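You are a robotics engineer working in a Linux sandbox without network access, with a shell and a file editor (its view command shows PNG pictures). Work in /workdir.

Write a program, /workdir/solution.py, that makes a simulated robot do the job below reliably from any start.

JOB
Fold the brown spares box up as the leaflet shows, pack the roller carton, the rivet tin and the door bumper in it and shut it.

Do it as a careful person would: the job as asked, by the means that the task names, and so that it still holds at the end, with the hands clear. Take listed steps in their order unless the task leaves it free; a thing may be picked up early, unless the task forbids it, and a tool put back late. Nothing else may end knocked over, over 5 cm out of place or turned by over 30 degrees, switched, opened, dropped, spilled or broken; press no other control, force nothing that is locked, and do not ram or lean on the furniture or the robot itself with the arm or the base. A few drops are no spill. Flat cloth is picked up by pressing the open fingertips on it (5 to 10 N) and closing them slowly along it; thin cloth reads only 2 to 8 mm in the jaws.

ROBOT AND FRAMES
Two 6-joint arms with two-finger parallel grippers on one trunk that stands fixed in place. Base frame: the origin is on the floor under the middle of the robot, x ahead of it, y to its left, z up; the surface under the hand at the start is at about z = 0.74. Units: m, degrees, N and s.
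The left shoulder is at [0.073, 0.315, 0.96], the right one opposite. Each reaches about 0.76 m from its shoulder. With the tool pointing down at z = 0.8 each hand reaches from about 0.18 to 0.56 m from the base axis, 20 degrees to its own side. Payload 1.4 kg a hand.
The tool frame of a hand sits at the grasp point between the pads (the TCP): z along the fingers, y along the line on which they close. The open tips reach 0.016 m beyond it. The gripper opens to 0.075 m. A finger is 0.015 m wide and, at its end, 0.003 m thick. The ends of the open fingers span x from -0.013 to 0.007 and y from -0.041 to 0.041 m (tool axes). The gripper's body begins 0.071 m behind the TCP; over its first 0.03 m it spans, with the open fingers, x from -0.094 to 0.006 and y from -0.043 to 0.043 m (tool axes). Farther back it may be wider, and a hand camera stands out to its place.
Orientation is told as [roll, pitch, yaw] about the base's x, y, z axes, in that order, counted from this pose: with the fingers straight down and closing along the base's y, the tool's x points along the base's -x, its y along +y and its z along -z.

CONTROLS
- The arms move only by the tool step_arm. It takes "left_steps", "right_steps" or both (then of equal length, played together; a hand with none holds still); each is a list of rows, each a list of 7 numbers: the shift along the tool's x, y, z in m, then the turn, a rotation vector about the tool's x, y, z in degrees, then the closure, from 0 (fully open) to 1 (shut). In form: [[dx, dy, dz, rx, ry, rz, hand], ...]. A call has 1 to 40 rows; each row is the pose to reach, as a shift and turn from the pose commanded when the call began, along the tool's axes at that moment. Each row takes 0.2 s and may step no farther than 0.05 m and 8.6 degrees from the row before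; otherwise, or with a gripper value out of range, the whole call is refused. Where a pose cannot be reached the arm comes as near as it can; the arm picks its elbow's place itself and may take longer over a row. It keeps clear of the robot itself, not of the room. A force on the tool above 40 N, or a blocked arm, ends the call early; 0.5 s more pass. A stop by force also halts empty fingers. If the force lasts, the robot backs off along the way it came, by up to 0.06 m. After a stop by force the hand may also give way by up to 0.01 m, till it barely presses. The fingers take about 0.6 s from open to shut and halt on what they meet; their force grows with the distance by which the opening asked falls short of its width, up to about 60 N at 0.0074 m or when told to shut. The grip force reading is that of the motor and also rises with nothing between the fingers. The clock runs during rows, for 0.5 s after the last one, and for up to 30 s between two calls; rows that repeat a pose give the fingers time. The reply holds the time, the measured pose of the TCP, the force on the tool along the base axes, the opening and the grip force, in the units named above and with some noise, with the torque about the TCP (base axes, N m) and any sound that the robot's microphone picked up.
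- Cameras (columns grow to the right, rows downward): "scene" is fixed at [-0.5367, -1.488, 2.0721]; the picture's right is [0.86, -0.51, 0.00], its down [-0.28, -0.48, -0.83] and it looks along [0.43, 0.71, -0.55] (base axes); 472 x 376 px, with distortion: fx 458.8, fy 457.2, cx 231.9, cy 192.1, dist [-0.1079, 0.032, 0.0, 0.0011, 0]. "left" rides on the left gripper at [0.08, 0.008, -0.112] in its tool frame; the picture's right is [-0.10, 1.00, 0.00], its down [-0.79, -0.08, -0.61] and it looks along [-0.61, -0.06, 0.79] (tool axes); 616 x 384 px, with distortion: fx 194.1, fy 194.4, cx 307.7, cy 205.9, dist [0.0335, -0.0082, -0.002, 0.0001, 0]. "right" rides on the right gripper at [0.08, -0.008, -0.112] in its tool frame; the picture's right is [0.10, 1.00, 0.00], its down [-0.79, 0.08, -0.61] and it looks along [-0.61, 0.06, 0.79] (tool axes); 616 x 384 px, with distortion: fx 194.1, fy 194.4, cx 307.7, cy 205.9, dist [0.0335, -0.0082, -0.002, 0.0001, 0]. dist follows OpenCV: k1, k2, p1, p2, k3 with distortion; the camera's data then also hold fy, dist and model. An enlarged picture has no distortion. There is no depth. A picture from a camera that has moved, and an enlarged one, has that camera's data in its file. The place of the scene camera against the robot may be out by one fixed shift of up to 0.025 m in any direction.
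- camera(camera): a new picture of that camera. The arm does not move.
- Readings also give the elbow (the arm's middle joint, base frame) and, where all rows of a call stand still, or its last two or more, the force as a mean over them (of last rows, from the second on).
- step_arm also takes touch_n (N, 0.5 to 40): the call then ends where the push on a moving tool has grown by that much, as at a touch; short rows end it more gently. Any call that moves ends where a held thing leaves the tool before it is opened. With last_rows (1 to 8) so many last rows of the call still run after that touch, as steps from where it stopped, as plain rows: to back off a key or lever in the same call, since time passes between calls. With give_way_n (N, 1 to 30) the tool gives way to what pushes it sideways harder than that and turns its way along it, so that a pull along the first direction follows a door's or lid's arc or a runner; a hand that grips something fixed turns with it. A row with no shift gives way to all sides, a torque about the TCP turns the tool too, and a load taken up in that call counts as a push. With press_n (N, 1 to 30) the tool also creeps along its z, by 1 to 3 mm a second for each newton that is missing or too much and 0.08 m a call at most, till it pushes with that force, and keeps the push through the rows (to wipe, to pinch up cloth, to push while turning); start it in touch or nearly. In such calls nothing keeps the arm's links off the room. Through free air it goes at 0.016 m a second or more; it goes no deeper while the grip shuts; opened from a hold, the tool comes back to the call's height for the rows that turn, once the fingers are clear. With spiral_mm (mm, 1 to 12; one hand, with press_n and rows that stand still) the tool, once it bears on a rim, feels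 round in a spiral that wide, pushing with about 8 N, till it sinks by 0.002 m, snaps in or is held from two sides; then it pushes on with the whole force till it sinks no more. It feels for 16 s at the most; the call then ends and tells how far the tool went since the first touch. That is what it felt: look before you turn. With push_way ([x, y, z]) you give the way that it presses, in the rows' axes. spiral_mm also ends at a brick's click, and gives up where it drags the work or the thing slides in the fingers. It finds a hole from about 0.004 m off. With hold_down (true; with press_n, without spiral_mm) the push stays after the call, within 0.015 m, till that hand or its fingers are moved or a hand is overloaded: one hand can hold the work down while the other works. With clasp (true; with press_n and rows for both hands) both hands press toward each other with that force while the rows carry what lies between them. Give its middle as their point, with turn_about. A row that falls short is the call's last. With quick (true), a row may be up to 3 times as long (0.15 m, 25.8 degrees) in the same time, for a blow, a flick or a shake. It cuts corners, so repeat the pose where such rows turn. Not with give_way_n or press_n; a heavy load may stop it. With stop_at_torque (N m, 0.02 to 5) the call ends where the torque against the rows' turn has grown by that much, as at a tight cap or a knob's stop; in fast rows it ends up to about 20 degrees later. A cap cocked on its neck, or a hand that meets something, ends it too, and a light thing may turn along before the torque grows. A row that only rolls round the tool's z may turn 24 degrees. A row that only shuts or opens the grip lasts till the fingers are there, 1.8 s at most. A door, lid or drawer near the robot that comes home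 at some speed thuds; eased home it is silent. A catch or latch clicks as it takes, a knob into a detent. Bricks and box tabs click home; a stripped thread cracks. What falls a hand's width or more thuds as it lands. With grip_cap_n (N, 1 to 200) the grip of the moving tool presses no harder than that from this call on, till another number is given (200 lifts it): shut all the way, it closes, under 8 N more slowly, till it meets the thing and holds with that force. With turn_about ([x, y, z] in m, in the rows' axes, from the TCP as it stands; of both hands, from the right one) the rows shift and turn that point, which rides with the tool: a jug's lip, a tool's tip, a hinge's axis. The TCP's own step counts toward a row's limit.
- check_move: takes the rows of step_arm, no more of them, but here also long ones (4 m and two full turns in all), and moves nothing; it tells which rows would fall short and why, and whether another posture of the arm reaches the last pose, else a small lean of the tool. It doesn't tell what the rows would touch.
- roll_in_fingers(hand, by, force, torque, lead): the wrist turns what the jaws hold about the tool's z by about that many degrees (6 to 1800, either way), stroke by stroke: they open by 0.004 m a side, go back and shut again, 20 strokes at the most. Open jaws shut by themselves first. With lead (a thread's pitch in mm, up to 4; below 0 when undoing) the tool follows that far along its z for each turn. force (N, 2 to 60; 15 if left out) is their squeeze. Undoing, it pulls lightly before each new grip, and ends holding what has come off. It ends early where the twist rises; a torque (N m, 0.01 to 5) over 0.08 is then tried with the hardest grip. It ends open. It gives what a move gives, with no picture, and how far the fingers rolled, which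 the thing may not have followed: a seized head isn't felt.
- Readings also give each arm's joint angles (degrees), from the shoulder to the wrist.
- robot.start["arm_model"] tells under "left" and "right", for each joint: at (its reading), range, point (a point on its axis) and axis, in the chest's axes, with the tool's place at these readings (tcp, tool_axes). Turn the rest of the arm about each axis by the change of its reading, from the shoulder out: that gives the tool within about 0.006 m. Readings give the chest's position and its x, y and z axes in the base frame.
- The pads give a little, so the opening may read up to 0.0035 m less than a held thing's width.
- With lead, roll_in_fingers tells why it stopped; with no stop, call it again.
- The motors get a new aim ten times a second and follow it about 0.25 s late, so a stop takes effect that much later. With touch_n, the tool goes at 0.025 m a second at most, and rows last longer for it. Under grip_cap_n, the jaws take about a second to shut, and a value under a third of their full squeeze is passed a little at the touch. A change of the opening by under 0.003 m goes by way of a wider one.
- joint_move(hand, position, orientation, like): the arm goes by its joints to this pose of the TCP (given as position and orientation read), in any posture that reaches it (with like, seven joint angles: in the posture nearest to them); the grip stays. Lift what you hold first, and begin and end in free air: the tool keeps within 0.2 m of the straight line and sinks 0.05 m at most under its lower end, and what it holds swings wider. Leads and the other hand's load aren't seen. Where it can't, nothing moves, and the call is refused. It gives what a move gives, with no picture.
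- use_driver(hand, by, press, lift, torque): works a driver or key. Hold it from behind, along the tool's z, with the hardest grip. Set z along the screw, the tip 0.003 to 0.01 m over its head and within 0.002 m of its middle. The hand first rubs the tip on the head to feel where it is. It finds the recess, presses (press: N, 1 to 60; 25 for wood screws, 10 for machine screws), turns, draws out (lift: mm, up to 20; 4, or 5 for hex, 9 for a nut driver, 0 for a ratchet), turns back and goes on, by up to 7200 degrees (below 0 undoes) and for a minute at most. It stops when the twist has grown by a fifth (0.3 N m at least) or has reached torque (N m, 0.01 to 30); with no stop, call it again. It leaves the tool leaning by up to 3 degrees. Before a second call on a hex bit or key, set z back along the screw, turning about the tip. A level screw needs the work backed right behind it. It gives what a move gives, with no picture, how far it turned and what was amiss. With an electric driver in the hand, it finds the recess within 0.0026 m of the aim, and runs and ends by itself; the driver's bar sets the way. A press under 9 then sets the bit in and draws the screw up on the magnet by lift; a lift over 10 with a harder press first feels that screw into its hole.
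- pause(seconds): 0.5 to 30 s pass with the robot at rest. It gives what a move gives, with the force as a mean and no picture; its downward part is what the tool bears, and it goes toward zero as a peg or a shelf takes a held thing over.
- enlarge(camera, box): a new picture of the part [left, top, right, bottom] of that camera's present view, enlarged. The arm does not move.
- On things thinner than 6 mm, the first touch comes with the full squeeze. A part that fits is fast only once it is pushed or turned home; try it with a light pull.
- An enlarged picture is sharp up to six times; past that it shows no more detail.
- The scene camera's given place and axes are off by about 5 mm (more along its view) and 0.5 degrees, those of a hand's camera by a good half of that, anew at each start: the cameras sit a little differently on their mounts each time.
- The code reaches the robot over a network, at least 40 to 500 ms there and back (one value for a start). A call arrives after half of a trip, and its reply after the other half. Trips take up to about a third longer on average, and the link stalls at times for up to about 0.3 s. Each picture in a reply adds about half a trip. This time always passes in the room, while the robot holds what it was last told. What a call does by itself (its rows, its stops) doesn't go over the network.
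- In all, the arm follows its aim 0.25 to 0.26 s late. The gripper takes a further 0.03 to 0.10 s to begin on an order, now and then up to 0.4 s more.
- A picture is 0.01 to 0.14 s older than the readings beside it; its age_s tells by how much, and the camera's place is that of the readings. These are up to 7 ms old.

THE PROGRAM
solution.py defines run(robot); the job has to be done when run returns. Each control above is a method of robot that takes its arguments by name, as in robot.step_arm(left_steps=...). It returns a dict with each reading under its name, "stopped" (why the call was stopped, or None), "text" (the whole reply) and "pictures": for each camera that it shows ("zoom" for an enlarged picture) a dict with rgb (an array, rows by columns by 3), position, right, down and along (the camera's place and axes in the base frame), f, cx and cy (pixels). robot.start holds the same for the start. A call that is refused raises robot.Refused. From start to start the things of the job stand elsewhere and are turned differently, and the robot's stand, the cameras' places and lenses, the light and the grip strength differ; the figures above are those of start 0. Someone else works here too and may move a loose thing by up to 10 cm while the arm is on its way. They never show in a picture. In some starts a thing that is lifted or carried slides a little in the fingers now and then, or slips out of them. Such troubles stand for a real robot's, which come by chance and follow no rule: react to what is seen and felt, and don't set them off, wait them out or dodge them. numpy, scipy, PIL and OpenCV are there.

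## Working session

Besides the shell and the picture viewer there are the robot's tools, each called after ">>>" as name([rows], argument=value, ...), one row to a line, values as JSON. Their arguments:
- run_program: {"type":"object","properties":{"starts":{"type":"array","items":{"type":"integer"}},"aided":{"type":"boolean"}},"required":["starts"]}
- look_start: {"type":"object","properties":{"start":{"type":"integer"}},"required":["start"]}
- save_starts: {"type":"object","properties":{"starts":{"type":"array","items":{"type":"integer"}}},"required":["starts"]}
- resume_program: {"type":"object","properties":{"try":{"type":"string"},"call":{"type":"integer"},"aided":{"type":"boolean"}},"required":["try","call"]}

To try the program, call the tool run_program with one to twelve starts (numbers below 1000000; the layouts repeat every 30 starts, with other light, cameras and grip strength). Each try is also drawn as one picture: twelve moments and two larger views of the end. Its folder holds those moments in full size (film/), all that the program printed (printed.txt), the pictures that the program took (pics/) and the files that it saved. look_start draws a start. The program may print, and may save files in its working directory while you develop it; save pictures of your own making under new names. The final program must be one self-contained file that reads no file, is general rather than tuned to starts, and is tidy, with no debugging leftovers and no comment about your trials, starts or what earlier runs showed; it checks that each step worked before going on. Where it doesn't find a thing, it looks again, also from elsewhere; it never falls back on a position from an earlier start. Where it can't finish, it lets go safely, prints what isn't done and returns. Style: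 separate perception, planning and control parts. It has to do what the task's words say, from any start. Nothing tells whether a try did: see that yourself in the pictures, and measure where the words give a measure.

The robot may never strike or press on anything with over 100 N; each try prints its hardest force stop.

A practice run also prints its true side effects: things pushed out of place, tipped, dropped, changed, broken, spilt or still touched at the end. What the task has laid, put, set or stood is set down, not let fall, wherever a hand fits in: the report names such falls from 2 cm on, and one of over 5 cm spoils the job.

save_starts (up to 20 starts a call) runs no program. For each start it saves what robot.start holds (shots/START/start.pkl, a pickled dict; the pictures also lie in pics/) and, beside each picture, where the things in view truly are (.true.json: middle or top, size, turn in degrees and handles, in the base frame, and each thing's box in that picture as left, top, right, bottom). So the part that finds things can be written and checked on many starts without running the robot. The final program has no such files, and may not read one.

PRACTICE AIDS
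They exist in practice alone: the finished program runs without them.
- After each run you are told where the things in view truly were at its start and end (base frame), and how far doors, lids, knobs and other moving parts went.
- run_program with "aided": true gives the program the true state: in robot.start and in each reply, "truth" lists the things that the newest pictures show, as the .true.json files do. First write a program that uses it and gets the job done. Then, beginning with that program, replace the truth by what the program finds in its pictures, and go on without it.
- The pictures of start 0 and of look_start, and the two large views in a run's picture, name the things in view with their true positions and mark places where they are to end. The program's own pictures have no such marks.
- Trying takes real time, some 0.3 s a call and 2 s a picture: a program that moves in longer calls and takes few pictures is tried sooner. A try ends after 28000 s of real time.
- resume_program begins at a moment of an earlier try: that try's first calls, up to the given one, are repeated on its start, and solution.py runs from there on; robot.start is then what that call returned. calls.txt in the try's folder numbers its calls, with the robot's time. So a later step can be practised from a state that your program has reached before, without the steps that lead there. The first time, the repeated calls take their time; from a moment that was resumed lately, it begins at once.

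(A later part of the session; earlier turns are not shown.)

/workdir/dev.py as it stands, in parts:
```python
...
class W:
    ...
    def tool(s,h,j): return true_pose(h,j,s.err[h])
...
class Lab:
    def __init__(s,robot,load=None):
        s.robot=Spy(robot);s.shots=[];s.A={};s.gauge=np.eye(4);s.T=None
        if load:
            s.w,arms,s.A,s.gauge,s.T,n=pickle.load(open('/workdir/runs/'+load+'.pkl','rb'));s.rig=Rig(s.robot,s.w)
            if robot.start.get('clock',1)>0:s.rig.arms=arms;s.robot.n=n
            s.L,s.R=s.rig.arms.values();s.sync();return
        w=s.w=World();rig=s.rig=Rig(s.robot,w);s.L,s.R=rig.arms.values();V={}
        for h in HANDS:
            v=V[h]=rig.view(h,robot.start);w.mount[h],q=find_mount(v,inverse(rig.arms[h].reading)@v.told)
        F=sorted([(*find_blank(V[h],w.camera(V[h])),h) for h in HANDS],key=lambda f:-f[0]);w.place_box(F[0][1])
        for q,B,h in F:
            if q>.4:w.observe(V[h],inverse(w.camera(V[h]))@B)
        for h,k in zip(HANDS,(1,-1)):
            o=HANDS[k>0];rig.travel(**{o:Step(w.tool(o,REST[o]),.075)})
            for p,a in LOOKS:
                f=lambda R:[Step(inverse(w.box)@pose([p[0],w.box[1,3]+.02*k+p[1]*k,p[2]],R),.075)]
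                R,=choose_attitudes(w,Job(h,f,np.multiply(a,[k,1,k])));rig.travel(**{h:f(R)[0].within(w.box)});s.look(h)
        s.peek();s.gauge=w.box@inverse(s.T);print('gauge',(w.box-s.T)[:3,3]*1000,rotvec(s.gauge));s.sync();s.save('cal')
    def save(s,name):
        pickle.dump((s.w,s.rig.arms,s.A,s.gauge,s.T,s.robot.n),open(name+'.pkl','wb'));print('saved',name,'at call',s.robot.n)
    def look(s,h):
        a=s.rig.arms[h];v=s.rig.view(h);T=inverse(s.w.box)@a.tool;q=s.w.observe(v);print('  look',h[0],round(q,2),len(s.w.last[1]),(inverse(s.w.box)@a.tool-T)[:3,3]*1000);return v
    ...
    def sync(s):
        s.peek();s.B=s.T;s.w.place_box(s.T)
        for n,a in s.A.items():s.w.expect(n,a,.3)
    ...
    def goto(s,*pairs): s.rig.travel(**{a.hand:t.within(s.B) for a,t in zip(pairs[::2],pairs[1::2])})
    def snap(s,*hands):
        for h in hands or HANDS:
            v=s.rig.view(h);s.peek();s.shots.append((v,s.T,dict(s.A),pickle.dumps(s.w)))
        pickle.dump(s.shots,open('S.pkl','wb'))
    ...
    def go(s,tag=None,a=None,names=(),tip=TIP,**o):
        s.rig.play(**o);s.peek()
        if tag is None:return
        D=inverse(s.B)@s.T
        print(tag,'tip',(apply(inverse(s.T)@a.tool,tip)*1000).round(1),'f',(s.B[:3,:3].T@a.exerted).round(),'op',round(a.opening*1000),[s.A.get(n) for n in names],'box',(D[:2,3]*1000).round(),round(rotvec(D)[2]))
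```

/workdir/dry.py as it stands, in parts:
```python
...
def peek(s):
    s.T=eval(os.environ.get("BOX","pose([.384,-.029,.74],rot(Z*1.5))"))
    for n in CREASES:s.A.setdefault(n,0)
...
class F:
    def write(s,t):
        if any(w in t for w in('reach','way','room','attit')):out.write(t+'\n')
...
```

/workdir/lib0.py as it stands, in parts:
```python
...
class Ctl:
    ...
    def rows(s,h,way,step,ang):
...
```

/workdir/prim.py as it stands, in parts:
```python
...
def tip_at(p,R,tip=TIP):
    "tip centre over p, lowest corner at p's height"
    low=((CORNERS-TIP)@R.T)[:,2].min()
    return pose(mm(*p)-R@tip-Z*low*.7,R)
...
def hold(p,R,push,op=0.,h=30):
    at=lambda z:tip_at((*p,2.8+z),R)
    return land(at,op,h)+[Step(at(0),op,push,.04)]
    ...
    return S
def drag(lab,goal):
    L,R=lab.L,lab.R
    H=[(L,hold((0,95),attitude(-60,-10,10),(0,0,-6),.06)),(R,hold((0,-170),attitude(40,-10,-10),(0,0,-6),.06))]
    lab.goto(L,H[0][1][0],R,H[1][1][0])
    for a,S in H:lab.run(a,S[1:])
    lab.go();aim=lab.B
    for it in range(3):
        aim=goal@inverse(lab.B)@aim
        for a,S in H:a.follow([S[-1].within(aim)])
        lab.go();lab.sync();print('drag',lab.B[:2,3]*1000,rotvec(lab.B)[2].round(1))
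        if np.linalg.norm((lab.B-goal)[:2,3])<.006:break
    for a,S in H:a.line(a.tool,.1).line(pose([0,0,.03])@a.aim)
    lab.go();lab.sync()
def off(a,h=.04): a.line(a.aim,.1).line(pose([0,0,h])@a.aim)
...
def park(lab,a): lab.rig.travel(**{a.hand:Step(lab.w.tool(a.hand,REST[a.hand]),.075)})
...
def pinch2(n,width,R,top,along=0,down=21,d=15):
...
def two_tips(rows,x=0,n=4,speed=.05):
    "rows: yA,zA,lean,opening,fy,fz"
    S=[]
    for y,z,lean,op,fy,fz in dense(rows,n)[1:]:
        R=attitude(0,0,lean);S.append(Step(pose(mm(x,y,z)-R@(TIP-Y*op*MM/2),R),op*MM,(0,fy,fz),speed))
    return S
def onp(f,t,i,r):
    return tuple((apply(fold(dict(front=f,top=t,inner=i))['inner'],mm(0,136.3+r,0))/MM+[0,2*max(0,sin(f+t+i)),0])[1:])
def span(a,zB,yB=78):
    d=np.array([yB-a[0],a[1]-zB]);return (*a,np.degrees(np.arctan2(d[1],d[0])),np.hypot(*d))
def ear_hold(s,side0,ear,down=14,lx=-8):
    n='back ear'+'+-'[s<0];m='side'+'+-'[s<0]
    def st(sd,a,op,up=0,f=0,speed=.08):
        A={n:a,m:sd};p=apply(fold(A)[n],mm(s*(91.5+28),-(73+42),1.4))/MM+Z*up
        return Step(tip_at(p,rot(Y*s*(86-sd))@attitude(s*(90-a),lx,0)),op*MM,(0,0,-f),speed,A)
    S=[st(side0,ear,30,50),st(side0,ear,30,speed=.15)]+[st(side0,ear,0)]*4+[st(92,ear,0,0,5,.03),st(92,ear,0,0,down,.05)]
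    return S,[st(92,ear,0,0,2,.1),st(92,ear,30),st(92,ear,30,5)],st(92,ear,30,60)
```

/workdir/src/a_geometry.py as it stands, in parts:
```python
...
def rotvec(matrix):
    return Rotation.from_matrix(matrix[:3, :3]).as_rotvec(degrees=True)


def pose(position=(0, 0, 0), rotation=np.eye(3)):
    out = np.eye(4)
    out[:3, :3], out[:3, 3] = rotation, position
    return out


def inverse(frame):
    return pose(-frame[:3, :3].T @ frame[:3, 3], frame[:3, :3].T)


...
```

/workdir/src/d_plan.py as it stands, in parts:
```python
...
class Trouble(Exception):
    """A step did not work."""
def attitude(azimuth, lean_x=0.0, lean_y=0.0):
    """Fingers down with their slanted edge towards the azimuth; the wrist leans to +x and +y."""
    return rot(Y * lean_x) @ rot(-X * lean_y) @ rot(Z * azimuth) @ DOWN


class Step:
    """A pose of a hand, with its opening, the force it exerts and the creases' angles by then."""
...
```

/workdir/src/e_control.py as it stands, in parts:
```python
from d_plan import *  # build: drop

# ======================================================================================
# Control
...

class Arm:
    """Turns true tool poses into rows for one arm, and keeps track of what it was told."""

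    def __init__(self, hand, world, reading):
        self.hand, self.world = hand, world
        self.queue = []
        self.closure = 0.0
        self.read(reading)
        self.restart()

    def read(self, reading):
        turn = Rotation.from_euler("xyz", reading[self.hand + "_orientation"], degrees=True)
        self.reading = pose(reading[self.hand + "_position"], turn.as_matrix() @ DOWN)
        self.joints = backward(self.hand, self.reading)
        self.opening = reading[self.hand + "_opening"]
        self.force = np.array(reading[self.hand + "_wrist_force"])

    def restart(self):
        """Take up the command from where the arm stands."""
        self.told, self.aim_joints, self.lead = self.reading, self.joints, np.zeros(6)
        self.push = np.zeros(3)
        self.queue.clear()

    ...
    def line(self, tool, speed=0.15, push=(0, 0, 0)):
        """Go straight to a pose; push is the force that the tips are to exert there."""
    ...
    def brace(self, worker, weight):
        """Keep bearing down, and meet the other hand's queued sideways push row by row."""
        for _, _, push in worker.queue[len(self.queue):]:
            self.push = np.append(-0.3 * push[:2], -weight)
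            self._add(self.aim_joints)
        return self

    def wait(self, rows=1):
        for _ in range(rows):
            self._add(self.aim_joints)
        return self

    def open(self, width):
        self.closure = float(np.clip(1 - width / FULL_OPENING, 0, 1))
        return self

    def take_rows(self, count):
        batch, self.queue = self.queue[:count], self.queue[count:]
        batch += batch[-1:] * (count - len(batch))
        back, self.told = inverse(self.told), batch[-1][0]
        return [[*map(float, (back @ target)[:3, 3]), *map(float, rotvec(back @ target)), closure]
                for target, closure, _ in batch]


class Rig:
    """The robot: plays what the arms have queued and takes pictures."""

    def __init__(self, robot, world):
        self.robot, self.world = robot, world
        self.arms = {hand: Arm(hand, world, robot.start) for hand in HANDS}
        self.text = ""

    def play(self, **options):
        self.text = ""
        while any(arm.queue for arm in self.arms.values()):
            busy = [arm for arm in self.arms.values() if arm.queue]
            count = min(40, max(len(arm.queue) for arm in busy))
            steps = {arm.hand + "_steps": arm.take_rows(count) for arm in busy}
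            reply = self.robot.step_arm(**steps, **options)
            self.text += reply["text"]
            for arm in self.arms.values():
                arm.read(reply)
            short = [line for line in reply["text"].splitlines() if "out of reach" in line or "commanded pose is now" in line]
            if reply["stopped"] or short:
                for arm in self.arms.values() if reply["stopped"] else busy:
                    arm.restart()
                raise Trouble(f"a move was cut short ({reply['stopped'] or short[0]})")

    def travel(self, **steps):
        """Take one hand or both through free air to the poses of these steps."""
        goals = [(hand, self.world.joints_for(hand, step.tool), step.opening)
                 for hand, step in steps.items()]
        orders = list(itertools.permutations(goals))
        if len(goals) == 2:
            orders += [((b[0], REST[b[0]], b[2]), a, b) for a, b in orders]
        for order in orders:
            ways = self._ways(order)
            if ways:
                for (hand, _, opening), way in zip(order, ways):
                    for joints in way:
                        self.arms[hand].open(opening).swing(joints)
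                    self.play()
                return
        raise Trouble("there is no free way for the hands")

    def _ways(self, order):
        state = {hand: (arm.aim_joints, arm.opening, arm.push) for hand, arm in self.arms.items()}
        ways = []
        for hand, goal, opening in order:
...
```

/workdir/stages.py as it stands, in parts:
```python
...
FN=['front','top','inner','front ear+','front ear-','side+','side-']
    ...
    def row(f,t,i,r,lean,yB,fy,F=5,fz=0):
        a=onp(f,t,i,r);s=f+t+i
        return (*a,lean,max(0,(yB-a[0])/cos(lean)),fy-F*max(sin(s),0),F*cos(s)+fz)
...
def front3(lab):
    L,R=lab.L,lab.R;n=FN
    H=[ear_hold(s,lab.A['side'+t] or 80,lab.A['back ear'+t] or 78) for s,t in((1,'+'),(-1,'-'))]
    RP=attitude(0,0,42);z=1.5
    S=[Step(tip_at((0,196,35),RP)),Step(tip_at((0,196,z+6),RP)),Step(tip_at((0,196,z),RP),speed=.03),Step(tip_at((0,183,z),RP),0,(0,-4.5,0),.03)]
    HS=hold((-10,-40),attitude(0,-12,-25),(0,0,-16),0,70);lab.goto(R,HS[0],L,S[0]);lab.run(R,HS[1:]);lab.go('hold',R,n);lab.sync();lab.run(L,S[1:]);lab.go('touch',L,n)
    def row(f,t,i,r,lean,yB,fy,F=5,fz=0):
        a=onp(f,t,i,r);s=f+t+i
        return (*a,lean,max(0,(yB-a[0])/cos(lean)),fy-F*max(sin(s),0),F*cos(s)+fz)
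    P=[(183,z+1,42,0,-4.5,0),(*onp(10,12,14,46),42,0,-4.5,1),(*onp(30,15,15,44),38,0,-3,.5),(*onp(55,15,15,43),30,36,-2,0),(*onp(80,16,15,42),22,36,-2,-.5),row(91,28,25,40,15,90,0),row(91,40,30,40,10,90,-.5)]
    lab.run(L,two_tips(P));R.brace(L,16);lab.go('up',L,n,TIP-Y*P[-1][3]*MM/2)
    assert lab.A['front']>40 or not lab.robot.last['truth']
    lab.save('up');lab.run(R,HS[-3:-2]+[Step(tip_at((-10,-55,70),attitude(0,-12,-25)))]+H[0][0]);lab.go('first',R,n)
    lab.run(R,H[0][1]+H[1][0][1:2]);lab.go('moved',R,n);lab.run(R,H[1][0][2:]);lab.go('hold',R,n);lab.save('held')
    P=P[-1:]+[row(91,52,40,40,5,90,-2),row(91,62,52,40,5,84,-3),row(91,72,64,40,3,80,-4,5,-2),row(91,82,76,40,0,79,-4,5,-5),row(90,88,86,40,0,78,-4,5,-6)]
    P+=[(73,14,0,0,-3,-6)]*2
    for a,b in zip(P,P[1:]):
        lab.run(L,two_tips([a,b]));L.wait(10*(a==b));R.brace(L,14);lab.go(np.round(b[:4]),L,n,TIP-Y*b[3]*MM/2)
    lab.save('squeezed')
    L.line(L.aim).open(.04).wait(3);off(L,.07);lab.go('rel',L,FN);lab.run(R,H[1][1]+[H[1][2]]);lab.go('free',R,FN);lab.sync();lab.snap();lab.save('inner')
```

```bash
cd /workdir && tail -32 runs/040_start24/texts.txt | cut -c1-260
python - <<'E'
s=open('src/e_control.py').read()
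a=s.index('    def take_rows');b=s.index('class Rig')
s=s[:a]+'''    def rows(self, count):
        """The next rows of the queue; the last one is repeated if there are too few."""
        self.queue += self.queue[-1:] * (count - len(self.queue))
        changes = [(inverse(self.told) @ target, closure) for target, closure, _ in self.queue[:count]]
        return [[*map(float, change[:3, 3]), *map(float, rotvec(change)), closure]
                for change, closure in changes]

    def played(self, count):
        self.told, self.queue = self.queue[count - 1][0], self.queue[count:]


'''+s[b:]
a=s.index('    def play(');b=s.index('    def travel')
s=s[:a]+'''    def play(self, **options):
        self.text = ""
        while any(arm.queue for arm in self.arms.values()):
            busy = [arm for arm in self.arms.values() if arm.queue]
            count = min(40, max(len(arm.queue) for arm in busy))
            reply = self._call("step_arm", **{arm.hand + "_steps": arm.rows(count) for arm in busy},
                               **options)
            why = reply["stopped"] or "".join(re.findall(CUT_SHORT, reply["text"]))
            if why and "left the tool" not in why:
                for arm in self.arms.values():
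                    arm.restart()
                raise Trouble(f"a move was cut short ({why})")
            for arm in busy:
                arm.played(min(map(int, re.findall(r"row (\\d+)", why) + [count])))
            if why:
                print("   resumed after", why)  # build: drop
                for arm in sorted(self.arms.values(), key=lambda arm: arm.push[2]):
                    self.retell(arm)

    def retell(self, arm):
        """Make sure that the arm's command is the one on record."""
        turn = Rotation.from_matrix(arm.told[:3, :3] @ DOWN).as_euler("xyz", degrees=True)
        self._call("joint_move", hand=arm.hand, position=arm.told[:3, 3].tolist(),
                   orientation=turn.tolist())

    def _call(self, control, **arguments):
        try:
            reply = getattr(self.robot, control)(**arguments)
        except self.robot.Refused as refusal:
            raise Trouble(f"{control} was refused ({refusal})") from refusal
        self.text += reply["text"]
        for arm in self.arms.values():
            arm.read(reply)
        return reply

'''+s[b:]
s=s.replace("from d_plan import *  # build: drop\n","from d_plan import *  # build: drop\nimport re\n").replace("\n\nclass Arm:","\nCUT_SHORT = r\".*(?:out of reach|commanded pose is now).*\"\n\n\nclass Arm:")
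open('src/e_control.py','w').write(s)
s=open('stages.py').read()
a=s.index("    P=P[-1:]+[row(91,52")
s=s[:a]+'''def frow(f,t,i,r,lean,yB,fy,F=5,fz=0):
    a=onp(f,t,i,r);s=f+t+i
    return (*a,lean,max(0,(yB-a[0])/cos(lean)),fy-F*max(sin(s),0),F*cos(s)+fz)
def front4(lab):
    L,R=lab.L,lab.R;n=FN;row=frow
    H=ear_hold(-1,80,78)
    P=[row(91,40,30,40,10,90,-.5),row(91,62,30,40,5,92,-1.5),row(91,82,30,40,5,90,-2),row(91,92,30,40,5,80,-6),row(91,92,48,40,3,79,-6,5,-3),row(91,92,66,40,0,78,-6,5,-4),row(90,90,82,40,0,78,-6,5,-4)]
    P+=[(73,14,0,0,-3,-4)]*2
    for a,b in zip(P,P[1:]):
        lab.run(L,two_tips([a,b]));L.wait(10*(a==b));R.brace(L,14);lab.go(np.round(b[:4]),L,n,TIP-Y*b[3]*MM/2)
    lab.save('squeezed')
    L.line(L.aim).open(.04).wait(3);off(L,.07);lab.go('rel',L,FN);lab.run(R,H[1]+[H[2]]);lab.go('free',R,FN);lab.sync();lab.snap();lab.save('inner')
'''
open('stages.py','w').write(s)
E
cat > solution.py <<'E'
import sys
sys.path.insert(0,'/workdir')
from stages import *
def run(robot):
    lab=Lab(robot,load='040_start24/held');L,R=lab.L,lab.R
    front4(lab)
E
BOX="pose([.374,-.045,.74],rot(Z*-1))" python dry.py
```

```text
right_ft_torque: [-0.11, 0.33, 0.03]
right_opening: 0.0019
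right_grip_force: 52.4
right_joint angles: [27.9, 29.4, 0.0, 114.6, 36.2, 89.7, 42.7]
right_elbow: [0.192, -0.2301, 1.19]
left joints allow a turn about the tool's z of: [20.0, -80.0]
right joints allow a turn about the tool's z of: [70.0, -30.0]
chest position: [-0.0001, 0.0004, 0.96]
chest axes: [[1.0, 0.0, 0.0002], [0.0, 1.0, -0.0001], [-0.0002, 0.0001, 1.0]]
--- 88 step_arm stopped in row 4 (left hand): the held thing left the tool; the commanded pose is now the measured one
clock: 285.8
left_position: [0.3743, 0.0109, 0.7867]
left_orientation: [-1.2, -1.3, -0.8]
left_wrist_force: [1.7, -1.0, 1.3]
left_ft_torque: [0.06, 0.03, 0.0]
left_opening: 0.0262
left_grip_force: 4.1
left_joint angles: [38.9, 50.1, 0.0, 77.4, 50.8, 89.8, 38.1]
left_elbow: [0.233, 0.1602, 1.129]
right_position: [0.3181, -0.128, 0.7885]
right_orientation: [0.2, 0.8, -14.9]
right_wrist_force: [1.0, 0.9, -0.2]
right_ft_torque: [-0.06, 0.03, -0.01]
right_opening: 0.0019
right_grip_force: 53.2
right_joint angles: [27.8, 29.3, 0.0, 114.4, 36.7, 89.3, 42.7]
right_elbow: [0.192, -0.2301, 1.19]
left joints allow a turn about the tool's z of: [30.0, -80.0]
right joints allow a turn about the tool's z of: [70.0, -60.0]
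chest position: [0.0001, 0.0003, 0.96]
chest axes: [[1.0, 0.0, 0.0], [0.0, 1.0, 0.0], [0.0, 0.0, 1.0]]
stopped in row 4 (left hand): the held thing left the tool; the commanded pose is now the measured one   !! call 1 {'arms': (18, 23)}
   !! call 2 {'arms': (15, 4)}
   !! call 3 {'arms': (1, 4)}
   !! call 4 {'arms': (-4, 4)}
   !! call 5 {'arms': (-8, 4)}
   !! call 6 {'arms': (-6, 1)}
   !! call 7 {'arms': (3, 1)}
   !! call 8 {'arms': (11, 1)}
   !! call 9 {'arms': (18, 1)}
```

>>> resume_program(try="040_start24", call=84, aided=true)

```text
start 24: the program ran to its end; ended at 301 s after 12 calls; force stops 0; side effects: wp box inner is still touched; picture: runs/041_start24/film.png
truly, at the start (base frame, m): brown spares box middle [0.443, 0.001, 0.741], turned -176.0 degrees; roller carton middle [0.434, 0.289, 0.751], turned -118.0 degrees; brown spares box inside top [0.443, 0.0, 0.743], turned -176.0 degrees; rivet tin middle [0.554, 0.323, 0.75], turned -109.0 degrees; door bumper middle [0.408, -0.417, 0.75], turned 85.0 degrees; brown spares box right front ear middle [0.319, 0.096, 0.741], turned to -0.0 degrees (shut 90.0, open 0.0); brown spares box wall top middle [0.435, 0.134, 0.741], turned to -0.0 degrees (shut 90.0, open 0.0); brown spares box inner wall middle [0.433, 0.164, 0.741], turned to -0.0 degrees (shut 90.0, open 0.0); brown spares box front wall middle [0.437, 0.104, 0.741], turned to -0.0 degrees (shut 90.0, open 0.0); brown spares box right side middle [0.325, -0.006, 0.741], turned to 0.0 degrees (shut 90.0, open 0.0); brown spares box right back ear middle [0.332, -0.109, 0.741], turned to 0.0 degrees (shut 90.0, open 0.0); brown spares box right lid wing middle [0.35, -0.21, 0.741], turned to 0.0 degrees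 (shut 90.0, open 0.0); brown spares box back wall middle [0.45, -0.102, 0.741], turned to -0.0 degrees (shut 90.0, open 0.0); brown spares box left front ear middle [0.554, 0.111, 0.741], turned to -0.0 degrees (shut 90.0, open 0.0); brown spares box lid middle [0.457, -0.2, 0.741], turned to 0.0 degrees (shut 90.0, open 0.0); brown spares box left side middle [0.561, 0.009, 0.741], turned to 0.0 degrees (shut 90.0, open 0.0)
truly, at the end (base frame, m): brown spares box middle [0.379, -0.054, 0.742], turned 177.0 degrees; roller carton middle [0.434, 0.289, 0.751], turned -118.0 degrees; brown spares box inside top [0.379, -0.056, 0.743], turned 177.0 degrees; rivet tin middle [0.554, 0.323, 0.75], turned -109.0 degrees; door bumper middle [0.408, -0.417, 0.75], turned 85.0 degrees; brown spares box inner wall middle [0.384, 0.048, 0.822], turned to 12.9 degrees (shut 90.0, open 0.0); brown spares box wall top middle [0.384, 0.049, 0.792], turned to 17.8 degrees (shut 90.0, open 0.0); brown spares box front wall middle [0.384, 0.035, 0.766], turned to 60.5 degrees (shut 90.0, open 0.0); brown spares box right back ear middle [0.307, -0.131, 0.773], turned to 77.5 degrees (shut 90.0, open 0.0); brown spares box right front ear middle [0.315, 0.026, 0.774], turned to 82.1 degrees (shut 90.0, open 0.0); brown spares box left front ear middle [0.451, 0.019, 0.774], turned to 82.0 degrees (shut 90.0, open 0.0); brown spares box right side middle [0.283, -0.05, 0.768], turned to 79.5 degrees (shut 90.0, open 0.0); brown spares box back wall middle [0.374, -0.158, 0.741], turned to 0.3 degrees (shut 90.0, open 0.0); brown spares box left back ear middle [0.444, -0.137, 0.773], turned to 77.6 degrees (shut 90.0, open 0.0); brown spares box left side middle [0.476, -0.059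, 0.768], turned to 79.3 degrees (shut 90.0, open 0.0); brown spares box lid middle [0.37, -0.256, 0.741], turned to -0.0 degrees (shut 90.0, open 0.0)
truly, parts that move: brown spares box right front ear turns from 90 (shut) to 0 (open) degrees: -0 at the start, -0 to 107.9 on the way, 82.1 at the end; brown spares box wall top turns from 90 (shut) to 0 (open) degrees: -0 at the start, -0.4 to 65.4 on the way, 17.8 at the end; brown spares box inner wall turns from 90 (shut) to 0 (open) degrees: -0 at the start, -0 to 30.7 on the way, 12.9 at the end; brown spares box front wall turns from 90 (shut) to 0 (open) degrees: -0 at the start, -0 to 94.2 on the way, 60.5 at the end; brown spares box right side turns from 90 (shut) to 0 (open) degrees: 0 at the start, 0 to 91 on the way, 79.5 at the end; brown spares box right back ear turns from 90 (shut) to 0 (open) degrees: 0 at the start, 0 to 79.1 on the way, 77.5 at the end; brown spares box right lid wing turns from 90 (shut) to 0 (open) degrees: 0 at the start, 0 to 0.3 on the way, 0.3 at the end; brown spares box back wall turns from 90 (shut) to 0 (open) degrees: -0 at the start, -0.1 to 0.5 on the way, 0.3 at the end
[29. 57.  5. 63.] tip [-1.8 24.3 51.9] f [ 0.  0. -3.] op 63 [90.5, 65.4, 30.2, 90.4, 90.0, 88.1, 89.9] box [ 0. -0.] 0
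[31. 40.  5. 59.] tip [-3.4 27.1 32.3] f [ 0. -1. -1.] op 59 [79.3, 36.2, 13.6, 87.4, 89.0, 81.7, 90.1] box [ 0. -0.] 0
[34. 33.  5. 46.] tip [-2.2 35.2 26.8] f [-0. -5. -2.] op 47 [84.8, 35.9, 14.6, 88.5, 89.4, 81.0, 90.5] box [ 3. -4.] -2
[42. 23.  3. 37.] tip [-3.2 45.6 23.4] f [-1. -6. -6.] op 35 [84.7, 27.0, 13.3, 88.5, 89.4, 80.9, 90.5] box [ 3. -5.] -3
[53. 17.  0. 25.] tip [-2.6 54.  23.1] f [-1. -7. -8.] op 30 [86.0, 23.5, 15.1, 88.7, 89.4, 80.8, 90.6] box [ 4. -5.] -3
[62. 14.  0. 16.] tip [-1.  63.5 28.9] f [ -1.  -8. -10.] op 18 [88.9, 11.3, 11.2, 89.4, 89.6, 80.8, 90.6] box [ 4. -6.] -3
[73 14  0  0] tip [ 0.  77.3 31.9] f [ -1.  -5. -10.] op 5 [90.1, -0.4, 8.2, 89.7, 89.7, 80.6, 90.7] box [ 4. -7.] -4
[73 14  0  0] tip [ 0.1 77.4 31.9] f [ -1.  -5. -10.] op 5 [90.0, -0.4, 8.2, 89.6, 89.6, 80.6, 90.8] box [ 4. -7.] -4
saved squeezed at call 92
rel tip [-6.2 86.4 81. ] f [-1. -1.  1.] op 40 [62.1, 17.6, 12.9, 82.5, 88.5, 80.6, 91.0] box [ 4. -7.] -3
free tip [-48.6 -75.4  88.4] f [ 0. -0. -0.] op 30 [60.5, 17.8, 12.9, 82.0, 82.1, 79.3, 79.5] box [ 3. -9.] -3
saved inner at call 96
```

```bash
cd /workdir && python - <<'E'
s=open('stages.py').read()
s=s.replace("(*onp(80,16,15,42),22,36,-2,-.5),row(91,28,25,40,15,90,0),row(91,40,30,40,10,90,-.5)]","(*onp(70,15,15,31),25,36,-2,-2),(*onp(82,16,15,31),22,36,-2,-1),row(91,28,22,32,15,90,0),row(91,42,26,32,10,90,-.5)]")
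a=s.index("    P=[row(91,40,30,40,10,90,-.5),row(91,62");b=s.index("    for a,b in zip(P,P[1:]):",a)
s=s[:a]+'''    P=[row(91,42,26,32,10,90,-.5),row(91,66,26,32,5,92,-1.5),row(91,86,26,32,0,88,-3),row(91,92,30,32,-3,79,-5),row(91,92,48,32,-4,78,-4,5,-3),row(91,92,66,32,-4,78,-3,5,-4),row(90,90,82,32,-4,78,-3,5,-4)]
    P+=[(73,22,-3,0,-2,-4)]*2
'''+s[b:]
open('stages.py','w').write(s)
E
cat > solution.py <<'E'
import sys
sys.path.insert(0,'/workdir')
from stages import *
def run(robot):
    lab=Lab(robot,load='036_start24/ears');L,R=lab.L,lab.R
    front3(lab);front4(lab)
E
BOX="pose([.374,-.045,.74],rot(Z*-1))" python dry.py
```

```text
   !! call 11 {'arms': (30, 4)}
```

>>> resume_program(try="036_start24", call=76, aided=true)

```text
start 24: the program ran to its end; ended at 304 s after 22 calls; force stops 0; side effects: none; picture: runs/042_start24/film.png
truly, at the start (base frame, m): brown spares box middle [0.443, 0.001, 0.741], turned -176.0 degrees; roller carton middle [0.434, 0.289, 0.751], turned -118.0 degrees; brown spares box inside top [0.443, 0.0, 0.743], turned -176.0 degrees; rivet tin middle [0.554, 0.323, 0.75], turned -109.0 degrees; door bumper middle [0.408, -0.417, 0.75], turned 85.0 degrees; brown spares box right front ear middle [0.319, 0.096, 0.741], turned to -0.0 degrees (shut 90.0, open 0.0); brown spares box wall top middle [0.435, 0.134, 0.741], turned to -0.0 degrees (shut 90.0, open 0.0); brown spares box inner wall middle [0.433, 0.164, 0.741], turned to -0.0 degrees (shut 90.0, open 0.0); brown spares box front wall middle [0.437, 0.104, 0.741], turned to -0.0 degrees (shut 90.0, open 0.0); brown spares box right side middle [0.325, -0.006, 0.741], turned to 0.0 degrees (shut 90.0, open 0.0); brown spares box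 right back ear middle [0.332, -0.109, 0.741], turned to 0.0 degrees (shut 90.0, open 0.0); brown spares box right lid wing middle [0.35, -0.21, 0.741], turned to 0.0 degrees (shut 90.0, open 0.0); brown spares box back wall middle [0.45, -0.102, 0.741], turned to -0.0 degrees (shut 90.0, open 0.0); brown spares box left front ear middle [0.554, 0.111, 0.741], turned to -0.0 degrees (shut 90.0, open 0.0); brown spares box lid middle [0.457, -0.2, 0.741], turned to 0.0 degrees (shut 90.0, open 0.0); brown spares box left side middle [0.561, 0.009, 0.741], turned to 0.0 degrees (shut 90.0, open 0.0)
truly, at the end (base frame, m): brown spares box middle [0.374, -0.048, 0.741], turned 179.0 degrees; roller carton middle [0.434, 0.289, 0.751], turned -118.0 degrees; brown spares box inside top [0.374, -0.05, 0.743], turned 179.0 degrees; rivet tin middle [0.554, 0.323, 0.75], turned -109.0 degrees; door bumper middle [0.408, -0.417, 0.75], turned 85.0 degrees; brown spares box inner wall middle [0.376, 0.034, 0.801], turned to 47.3 degrees (shut 90.0, open 0.0); brown spares box wall top middle [0.376, 0.059, 0.788], turned to 55.2 degrees (shut 90.0, open 0.0); brown spares box right back ear middle [0.305, -0.127, 0.773], turned to 77.1 degrees (shut 90.0, open 0.0); brown spares box front wall middle [0.376, 0.044, 0.763], turned to 53.6 degrees (shut 90.0, open 0.0); brown spares box right front ear middle [0.308, 0.032, 0.773], turned to 79.8 degrees (shut 90.0, open 0.0); brown spares box left front ear middle [0.443, 0.029, 0.773], turned to 80.3 degrees (shut 90.0, open 0.0); brown spares box back wall middle [0.373, -0.151, 0.742], turned to 0.1 degrees (shut 90.0, open 0.0); brown spares box right side middle [0.278, -0.046, 0.768], turned to 79.4 degrees (shut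 90.0, open 0.0); brown spares box left back ear middle [0.441, -0.129, 0.773], turned to 77.7 degrees (shut 90.0, open 0.0); brown spares box left side middle [0.471, -0.05, 0.768], turned to 80.2 degrees (shut 90.0, open 0.0); brown spares box lid middle [0.371, -0.249, 0.742], turned to -0.1 degrees (shut 90.0, open 0.0)
truly, parts that move: brown spares box right front ear turns from 90 (shut) to 0 (open) degrees: -0 at the start, -0 to 110.3 on the way, 79.8 at the end; brown spares box wall top turns from 90 (shut) to 0 (open) degrees: -0 at the start, -0 to 96.8 on the way, 55.2 at the end; brown spares box inner wall turns from 90 (shut) to 0 (open) degrees: -0 at the start, -0 to 84.9 on the way, 47.3 at the end; brown spares box front wall turns from 90 (shut) to 0 (open) degrees: -0 at the start, -0 to 94.8 on the way, 53.6 at the end; brown spares box right side turns from 90 (shut) to 0 (open) degrees: 0 at the start, 0 to 91.1 on the way, 79.4 at the end; brown spares box right back ear turns from 90 (shut) to 0 (open) degrees: 0 at the start, 0 to 78.6 on the way, 77.1 at the end; brown spares box right lid wing turns from 90 (shut) to 0 (open) degrees: 0 at the start, 0 to 0.3 on the way, 0.3 at the end; brown spares box back wall turns from 90 (shut) to 0 (open) degrees: -0 at the start, -0.1 to 0.7 on the way, 0.1 at the end
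hold tip [-10.4 -40.2   5.4] f [ -0.   0. -17.] op 0 [0.5, 3.1, 8.5, 78.0, 78.1, 80.2, 79.2] box [ 0. -0.] 0
touch tip [ -3.8 185.3   3.1] f [ 0. -5. -1.] op 0 [-0.0, 2.3, 9.3, 78.0, 78.1, 80.2, 79.2] box [-0. -0.] 0
up tip [-1.3 39.2 70.5] f [ 0. -2. -4.] op 48 [94.8, 37.3, 27.2, 110.5, 110.3, 75.4, 75.5] box [-0. -0.] 0
saved up at call 81
first tip [ 48.9 -79.   28.6] f [ -0.  -1. -13.] op 2 [90.7, 43.6, 26.9, 93.7, 106.3, 88.0, 75.8] box [ 1. -1.] 2
moved tip [-60.8 -78.1  40.7] f [ 0.  1. -3.] op 30 [90.5, 44.1, 26.6, 90.1, 106.0, 88.0, 75.9] box [ 1. -2.] 2
hold tip [-53.1 -81.5  32.7] f [ -0.   1. -17.] op 2 [90.5, 44.6, 26.4, 90.0, 90.0, 87.9, 89.2] box [ 1. -2.] 2
saved held at call 84
[37. 56.  5. 55.] tip [-1.1 35.5 52.7] f [-0. -1. -3.] op 55 [90.5, 69.7, 25.9, 90.0, 90.0, 88.3, 89.6] box [ 1. -2.] 2
[38. 43.  0. 50.] tip [-0.5 28.7 39.8] f [ 0. -1. -2.] op 50 [90.5, 84.5, 24.8, 91.8, 90.0, 88.9, 89.8] box [ 2. -2.] 1
[41. 37. -3. 38.] tip [-0.1 40.7 36.7] f [-0. -4. -4.] op 39 [90.5, 93.1, 26.1, 91.4, 90.1, 89.7, 89.9] box [ 4. -5.] 0
[47. 30. -4. 31.] tip [ 1.  47.2 36.6] f [-0. -4. -8.] op 33 [90.5, 96.3, 28.8, 90.0, 90.0, 89.9, 90.0] box [ 4. -6.] -1
   resumed after stopped in row 4 (left hand): the held thing left the tool; the commanded pose is now the measured one
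[56. 24. -4. 23.] tip [ 0.7 56.5 35. ] f [ 0. -3. -9.] op 23 [90.5, 96.4, 48.6, 90.0, 90.0, 90.0, 90.7] box [ 2. -5.] -1
[63. 22. -4. 15.] tip [ 0.8 62.9 33.1] f [ 0. -3. -8.] op 18 [90.5, 96.8, 60.9, 90.0, 90.0, 90.0, 90.8] box [ 2. -5.] -1
[73 22 -3  0] tip [ 1.2 70.9 33.9] f [-0. -1. -8.] op 14 [90.5, 81.6, 82.7, 90.0, 90.0, 89.0, 90.9] box [ 2. -5.] -1
[73 22 -3  0] tip [ 1.  71.2 33.9] f [-0. -1. -8.] op 14 [90.5, 80.2, 84.9, 90.0, 90.0, 88.9, 91.0] box [ 3. -6.] -1
saved squeezed at call 94
rel tip [-1.5 75.5 89.5] f [1. 1. 1.] op 40 [53.8, 55.2, 47.3, 80.5, 88.3, 88.9, 91.1] box [ 1. -3.] 0
free tip [-50.1 -78.7  87.6] f [ 0. -1.  0.] op 30 [53.6, 55.2, 47.3, 80.3, 79.8, 80.2, 79.4] box [ 1. -3.] 0
saved inner at call 98
```

```bash
cd /workdir
python - <<'E'
s=open('stages.py').read()
a=s.index("def front4")
s=s[:a]+'''def wrench(lam,op,fy,fz=-7,D=29):
    w=op+1.5
    return (77.9+D*sin(lam)-w*cos(lam),54-D*cos(lam)-w*sin(lam),-lam,op,fy,fz)
def front4(lab):
    L,R=lab.L,lab.R;n=FN;row=frow
    H=ear_hold(-1,80,78)
    P=[row(91,42,26,32,10,90,-.5),row(91,66,26,33,15,92,-1.5),row(91,86,26,33,20,87,-2.5),(*span(onp(91,90,28,33),25),-4.5,-4),(*span(onp(91,90,46,33),25,77),-5,-4),(*span(onp(91,88,66,33),25,77),-3,-6)]
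    for a,b in zip(P,P[1:]):
        lab.run(L,two_tips([a,b]));R.brace(L,14);lab.go(np.round(b[:4]),L,n,TIP-Y*b[3]*MM/2)
    lab.run(R,H[1]+[H[2],Step(tip_at((-40,-170,110),attitude(0,-8,-15)),.075)]);lab.go('away',L,n,TIP-Y*b[3]*MM/2);lab.sync();lab.save('half')
    P=P[-1:]+[wrench(8,18,0),wrench(13,13,2),wrench(16,11,3),wrench(23,19,3),wrench(27,24,3)]
    for a,b in zip(P,P[1:]):
        lab.run(L,two_tips([a,b]));lab.go(np.round(b[:4]),L,n,TIP-Y*b[3]*MM/2);print('    lean',rotvec(inverse(lab.T)@L.tool@pose(rotation=DOWN))[0].round())
    lab.run(L,two_tips([P[-1],(52,28,-10,44,0,0),(52,90,0,44,0,0)]));lab.go('rel',L,FN);lab.sync();lab.snap();lab.save('inner')
'''
open('stages.py','w').write(s)
E
cat > solution.py <<'E'
import sys
sys.path.insert(0,'/workdir')
from stages import *
def run(robot):
    lab=Lab(robot,load='042_start24/held');L,R=lab.L,lab.R
    front4(lab)
E
sed -i "s/            if robot.start.get('clock',1)>0:s.rig.arms=arms;s.robot.n=n/            s.rig.arms=arms;s.robot.n=n\n            if type(robot).__name__=='Mock':robot.T={h:a.told for h,a in arms.items()}/" dev.py
BOX="pose([.375,-.047,.74],rot(Z*1))" python dry.py
```

```text
away   !! call 11 {'joint left': (10, 4)}
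```

>>> resume_program(try="042_start24", call=84, aided=true)

```text
start 24: the program crashed; ended at 309 s after 19 calls; force stops 0; side effects: wp box front is still touched; wp box inner is still touched; picture: runs/043_start24/film.png
truly, at the start (base frame, m): brown spares box middle [0.443, 0.001, 0.741], turned -176.0 degrees; roller carton middle [0.434, 0.289, 0.751], turned -118.0 degrees; brown spares box inside top [0.443, 0.0, 0.743], turned -176.0 degrees; rivet tin middle [0.554, 0.323, 0.75], turned -109.0 degrees; door bumper middle [0.408, -0.417, 0.75], turned 85.0 degrees; brown spares box right front ear middle [0.319, 0.096, 0.741], turned to -0.0 degrees (shut 90.0, open 0.0); brown spares box wall top middle [0.435, 0.134, 0.741], turned to -0.0 degrees (shut 90.0, open 0.0); brown spares box inner wall middle [0.433, 0.164, 0.741], turned to -0.0 degrees (shut 90.0, open 0.0); brown spares box front wall middle [0.437, 0.104, 0.741], turned to -0.0 degrees (shut 90.0, open 0.0); brown spares box right side middle [0.325, -0.006, 0.741], turned to 0.0 degrees (shut 90.0, open 0.0); brown spares box right back ear middle [0.332, -0.109, 0.741], turned to 0.0 degrees (shut 90.0, open 0.0); brown spares box right lid wing middle [0.35, -0.21, 0.741], turned to 0.0 degrees (shut 90.0, open 0.0); brown spares box back wall middle [0.45, -0.102, 0.741], turned to -0.0 degrees (shut 90.0, open 0.0); brown spares box left front ear middle [0.554, 0.111, 0.741], turned to -0.0 degrees (shut 90.0, open 0.0); brown spares box lid middle [0.457, -0.2, 0.741], turned to 0.0 degrees (shut 90.0, open 0.0); brown spares box left side middle [0.561, 0.009, 0.741], turned to 0.0 degrees (shut 90.0, open 0.0)
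truly, at the end (base frame, m): brown spares box middle [0.382, -0.057, 0.747], turned 174.0 degrees; roller carton middle [0.434, 0.289, 0.751], turned -118.0 degrees; brown spares box inside top [0.381, -0.058, 0.748], turned 174.0 degrees; rivet tin middle [0.554, 0.323, 0.75], turned -109.0 degrees; door bumper middle [0.407, -0.42, 0.75], turned 84.0 degrees; brown spares box front wall middle [0.389, 0.017, 0.778], turned to 90.5 degrees (shut 90.0, open 0.0); brown spares box inner wall middle [0.389, 0.011, 0.779], turned to 99.7 degrees (shut 90.0, open 0.0); brown spares box wall top middle [0.389, 0.012, 0.805], turned to 80.7 degrees (shut 90.0, open 0.0); brown spares box right front ear middle [0.327, 0.021, 0.778], turned to 90.0 degrees (shut 90.0, open 0.0); brown spares box left front ear middle [0.451, 0.008, 0.778], turned to 90.0 degrees (shut 90.0, open 0.0); brown spares box right side middle [0.29, -0.049, 0.773], turned to 88.9 degrees (shut 90.0, open 0.0); brown spares box left side middle [0.473, -0.068, 0.773], turned to 88.9 degrees (shut 90.0, open 0.0); brown spares box lid middle [0.361, -0.257, 0.742], turned to -0.0 degrees (shut 90.0, open 0.0); brown spares box right back ear middle [0.31, -0.131, 0.768], turned to 76.7 degrees (shut 90.0, open 0.0); brown spares box back wall middle [0.371, -0.159, 0.741], turned to 3.8 degrees (shut 90.0, open 0.0); brown spares box right lid wing middle [0.254, -0.249, 0.742], turned to 0.3 degrees (shut 90.0, open 0.0)
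truly, parts that move: brown spares box right front ear turns from 90 (shut) to 0 (open) degrees: -0 at the start, -0 to 110.3 on the way, 90 at the end; brown spares box wall top turns from 90 (shut) to 0 (open) degrees: -0 at the start, -0 to 98.2 on the way, 80.7 at the end; brown spares box inner wall turns from 90 (shut) to 0 (open) degrees: -0 at the start, -0 to 108.4 on the way, 99.7 at the end; brown spares box front wall turns from 90 (shut) to 0 (open) degrees: -0 at the start, -0 to 94.8 on the way, 90.5 at the end; brown spares box right side turns from 90 (shut) to 0 (open) degrees: 0 at the start, 0 to 90.9 on the way, 88.9 at the end; brown spares box right back ear turns from 90 (shut) to 0 (open) degrees: 0 at the start, 0 to 81.7 on the way, 76.7 at the end; brown spares box right lid wing turns from 90 (shut) to 0 (open) degrees: 0 at the start, 0 to 0.3 on the way, 0.3 at the end; brown spares box back wall turns from 90 (shut) to 0 (open) degrees: -0 at the start, -0.4 to 3.8 on the way, 3.8 at the end
.] tip [-0.4 46.9 30.6] f [-0. -3. -2.] op 33 [90.2, 98.0, 35.8, 89.7, 89.7, 90.0, 90.6] box [  2. -13.] -5
   resumed after stopped in row 4 (left hand): the held thing left the tool; the commanded pose is now the measured one
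[53. 25. -1. 24.] tip [-0.7 55.1 24.5] f [-0. -2. -5.] op 24 [90.4, 97.9, 55.2, 90.0, 90.0, 90.0, 90.9] box [  2. -13.] -5
   resumed after stopped in row 4 (left hand): the held thing left the tool; the commanded pose is now the measured one
away tip [-0.6 54.8 24.5] f [-0. -2. -5.] op 24 [90.5, 97.8, 55.5, 90.0, 90.0, 90.0, 90.9] box [  2. -13.] -5
saved half at call 99
[63. 23. -8. 18.] tip [-1.4 59.6 20.5] f [ 1.  2. -6.] op 22 [90.5, 87.7, 73.8, 90.0, 90.0, 89.2, 89.2] box [ 2. -8.] 0
    lean 4.0
[ 70.  22. -13.  13.] tip [-1.7 64.  25.2] f [ 1.  5. -8.] op 18 [90.5, 75.3, 93.0, 91.5, 91.5, 88.6, 88.6] box [ 2. -9.] 0
    lean 7.0
[ 74.  23. -16.  11.] tip [-1.3 69.5 25.1] f [ 1.  6. -8.] op 13 [90.5, 68.8, 108.4, 90.8, 90.8, 88.5, 88.5] box [  3. -10.] -1
    lean 11.0
  << heard: click, click >>
[ 70.  19. -23.  19.] tip [-5.4 72.4 15.8] f [ 1.  3. -6.] op 21 [90.5, 80.7, 99.7, 90.0, 90.0, 88.9, 88.9] box [4. 3.] -1
    lean 22.0
Traceback (most recent call last):
  File "solution.py", line 6, in run
    front4(lab)
    ~~~~~~^^^^^
  File "/workdir/stages.py", line 90, in front4
    lab.run(L,two_tips([a,b]));lab.go(np.round(b[:4]),L,n,TIP-Y*b[3]*MM/2);print('    lean',rotvec(inverse(lab.T)@L.tool@pose(rotation=DOWN))[0].round())
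    ~~~~~~~^^^^^^^^^^^^^^^^^^^
  File "/workdir/dev.py", line 97, in run
    def run(s,a,steps): return a.follow([t.within(s.B) for t in steps])
                               ~~~~~~~~^^^^^^^^^^^^^^^^^^^^^^^^^^^^^^^^
  File "/workdir/src/e_control.py", line 94, in follow
    self.open(step.opening).line(step.tool, step.speed, step.push)
    ~~~~~~~~~~~~~~~~~~~~~~~~~~~~^^^^^^^^^^^^^^^^^^^^^^^^^^^^^^^^^^
  File "/workdir/src/e_control.py", line 81, in line
    self._add(self.world.joints_for(self.hand, blend(start, tool, (i + 1) / count)))
    ~~~~~~~~~^^^^^^^^^^^^^^^^^^^^^^^^^^^^^^^^^^^^^^^^^^^^^^^^^^^^^^^^^^^^^^^^^^^^^^^
  File "/workdir/src/e_control.py", line 59, in _add
    raise Trouble(f"the {self.hand} arm cannot reach that far")
d_plan.Trouble: the left arm cannot reach that far
```

```bash
cd /workdir
python - <<'E'
s=open('stages.py').read()
a=s.index("    P=P[-1:]+[wrench(8")
s=s[:a]+'''def front5(lab):
    L,R=lab.L,lab.R;n=FN
    P=[(*span(onp(91,88,66,33),25,77),-3,-6),wrench(8,18,0,-9),wrench(13,13,2,-10),wrench(16,11,3,-10),wrench(22,19,2,-12)]
    for a,b in zip(P,P[1:]):
        lab.run(L,two_tips([a,b]));lab.go(np.round(b[:4]),L,n,TIP-Y*b[3]*MM/2)
    lab.run(L,two_tips([P[-1],(52,28,-10,44,0,0),(52,90,0,44,0,0)]));lab.go('rel',L,FN);lab.sync();lab.snap();lab.save('inner')
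def panel_push(n,width,R,a0,top,along=0):
    P=PANELS[n];o=P.outward;base=P.pivot/MM+np.abs(P.axis)*along
    E=lambda a:(o*cos(a)+Z*sin(a),Z*cos(a)-o*sin(a))
    def at(a,back=0,up=0):
        e,t=E(a);return tip_at(base+o*back+Z*up+np.interp(a,[50,90],[width+2,width-11])*e-np.interp(a,[0,60,160],[5,4,2])*t,R)
    def f(a):
        e,t=E(a);return -np.interp(a,[20,60,90,130],[5,2.5,1.5,0])*e+np.interp(a-a0,[0,25],[0,4.2])*t
    S=[Step(at(a0,10,35)),Step(at(a0,10,8)),Step(at(a0,10),speed=.03),Step(at(a0),0,f(a0),.03)]
    for a in np.linspace(a0,top,int((top-a0)/8)+2)[1:]:S.append(Step(at(a),0,f(a),.06,{n:a}))
    rest=max(a0,top*.57-6)
    return S,[Step(at(a),0,f(a)*(a-rest)/(top-rest),.08) for a in np.linspace(top,rest,7)[1:]]+[Step(at(rest,10)),Step(at(rest,10,40))]
def lidparts(lab):
    L,R=lab.L,lab.R
    drag(lab,pose([.38,.08,.74]),((0,10),attitude(-90,0,15),80),((0,-200),attitude(40,-10,-10),30));park(lab,L)
    for n,att in(('wing+',(90,0,-8)),('wing-',(90,0,-10))):
        S,B=pinch2(n,45,attitude(*att),32,-16,20,14)
        lab.goto(R,S[0]);lab.look('right');lab.sync();lab.run(R,S[1:]);lab.go('pinch',R,[n],grip_cap_n=14);lab.run(R,B);lab.go('rel',R,[n]);lab.sync()
    for n,att,top,al,hp in(('wing+',(75,-8,-25),152,-25,(0,-150)),('wing-',(90,12,-25),152,-25,None),('flap',(0,-5,-42),120,0,(0,-195))):
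        S,B=panel_push(n,45,attitude(*att),lab.A[n],top,al)
        if hp:
            if n=='flap':off(L,.02);lab.go()
            HS=hold(hp,attitude(-80,0,20),(0,0,-18),.05,70 if n!='flap' else 20)
            lab.goto(L,HS[0],R,S[0]);lab.run(L,HS[1:]);lab.go(grip_cap_n=200)
        else:lab.goto(R,S[0])
        lab.snap('right')
        lab.run(R,S).wait(35*(n!='flap'));L.brace(R,18);lab.go('top',R,[n],grip_cap_n=200)
        lab.run(R,B);L.brace(R,18);lab.go('rest',R,[n]);lab.sync()
    off(L,.07);lab.go();lab.snap();lab.save('lidparts')
'''
open('stages.py','w').write(s)
s=open('prim.py').read()
s=s.replace("def drag(lab,goal):","def drag(lab,goal,l=((0,95),attitude(-60,-10,10),30),r=((0,-170),attitude(40,-10,-10),30)):")
s=s.replace("H=[(L,hold((0,95),attitude(-60,-10,10),(0,0,-6),.06)),(R,hold((0,-170),attitude(40,-10,-10),(0,0,-6),.06))]","H=[(a,hold(*q[:2],(0,0,-6),.06,q[2])) for a,q in((L,l),(R,r))]")
s=s.replace("for a,S in H:a.line(a.tool,.1).line(pose([0,0,.03])@a.aim)","for (a,S),q in zip(H,(l,r)):a.line(a.tool,.1).line(pose([0,0,q[2]*MM])@a.aim)")
open('prim.py','w').write(s)
s=open('dry.py').read()
s=s.replace('''    s.T=eval(''','''    s.T=getattr(s,'mockT',None)
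    if s.T is None:s.T=eval(''')
open('dry.py','w').write(s)
s=open('prim.py').read()
s=s.replace("    lab.go();aim=lab.B\n","    lab.go();aim=lab.B;lab.mockT=goal\n")
open('prim.py','w').write(s)
E
cat > solution.py <<'E'
import sys
sys.path.insert(0,'/workdir')
from stages import *
def run(robot):
    lab=Lab(robot,load='043_start24/half');L,R=lab.L,lab.R
    front5(lab);lidparts(lab)
E
BOX="pose([.378,-.06,.74],rot(Z*-5))" python dry.py
```

```text
   !! call 4 {'joint left': (14, 4)}
   !! call 21 {'arms': (29, 26)}
   !! call 25 {'arms': (9, 12)}
   !! call 26 {'arms': (27, 1)}
   !! call 27 {'arms': (18, 5)}
   !! call 28 {'arms': (4, 3)}
   !! call 29 {'arms': (4, 5)}
   !! call 32 {'arms': (22, 23)}
```

```bash
cd /workdir && sed -i 's/152,-25,(0,-150))/152,-25,(0,-143))/; s/120,0,(0,-195))/120,0,(0,-180))/' stages.py && BOX="pose([.378,-.06,.74],rot(Z*-5))" python dry.py
```

```text
   !! call 4 {'joint left': (14, 4)}
   !! call 25 {'arms': (15, 9)}
   !! call 27 {'arms': (25, 5)}
   !! call 28 {'arms': (7, 3)}
   !! call 29 {'arms': (8, 5)}
```

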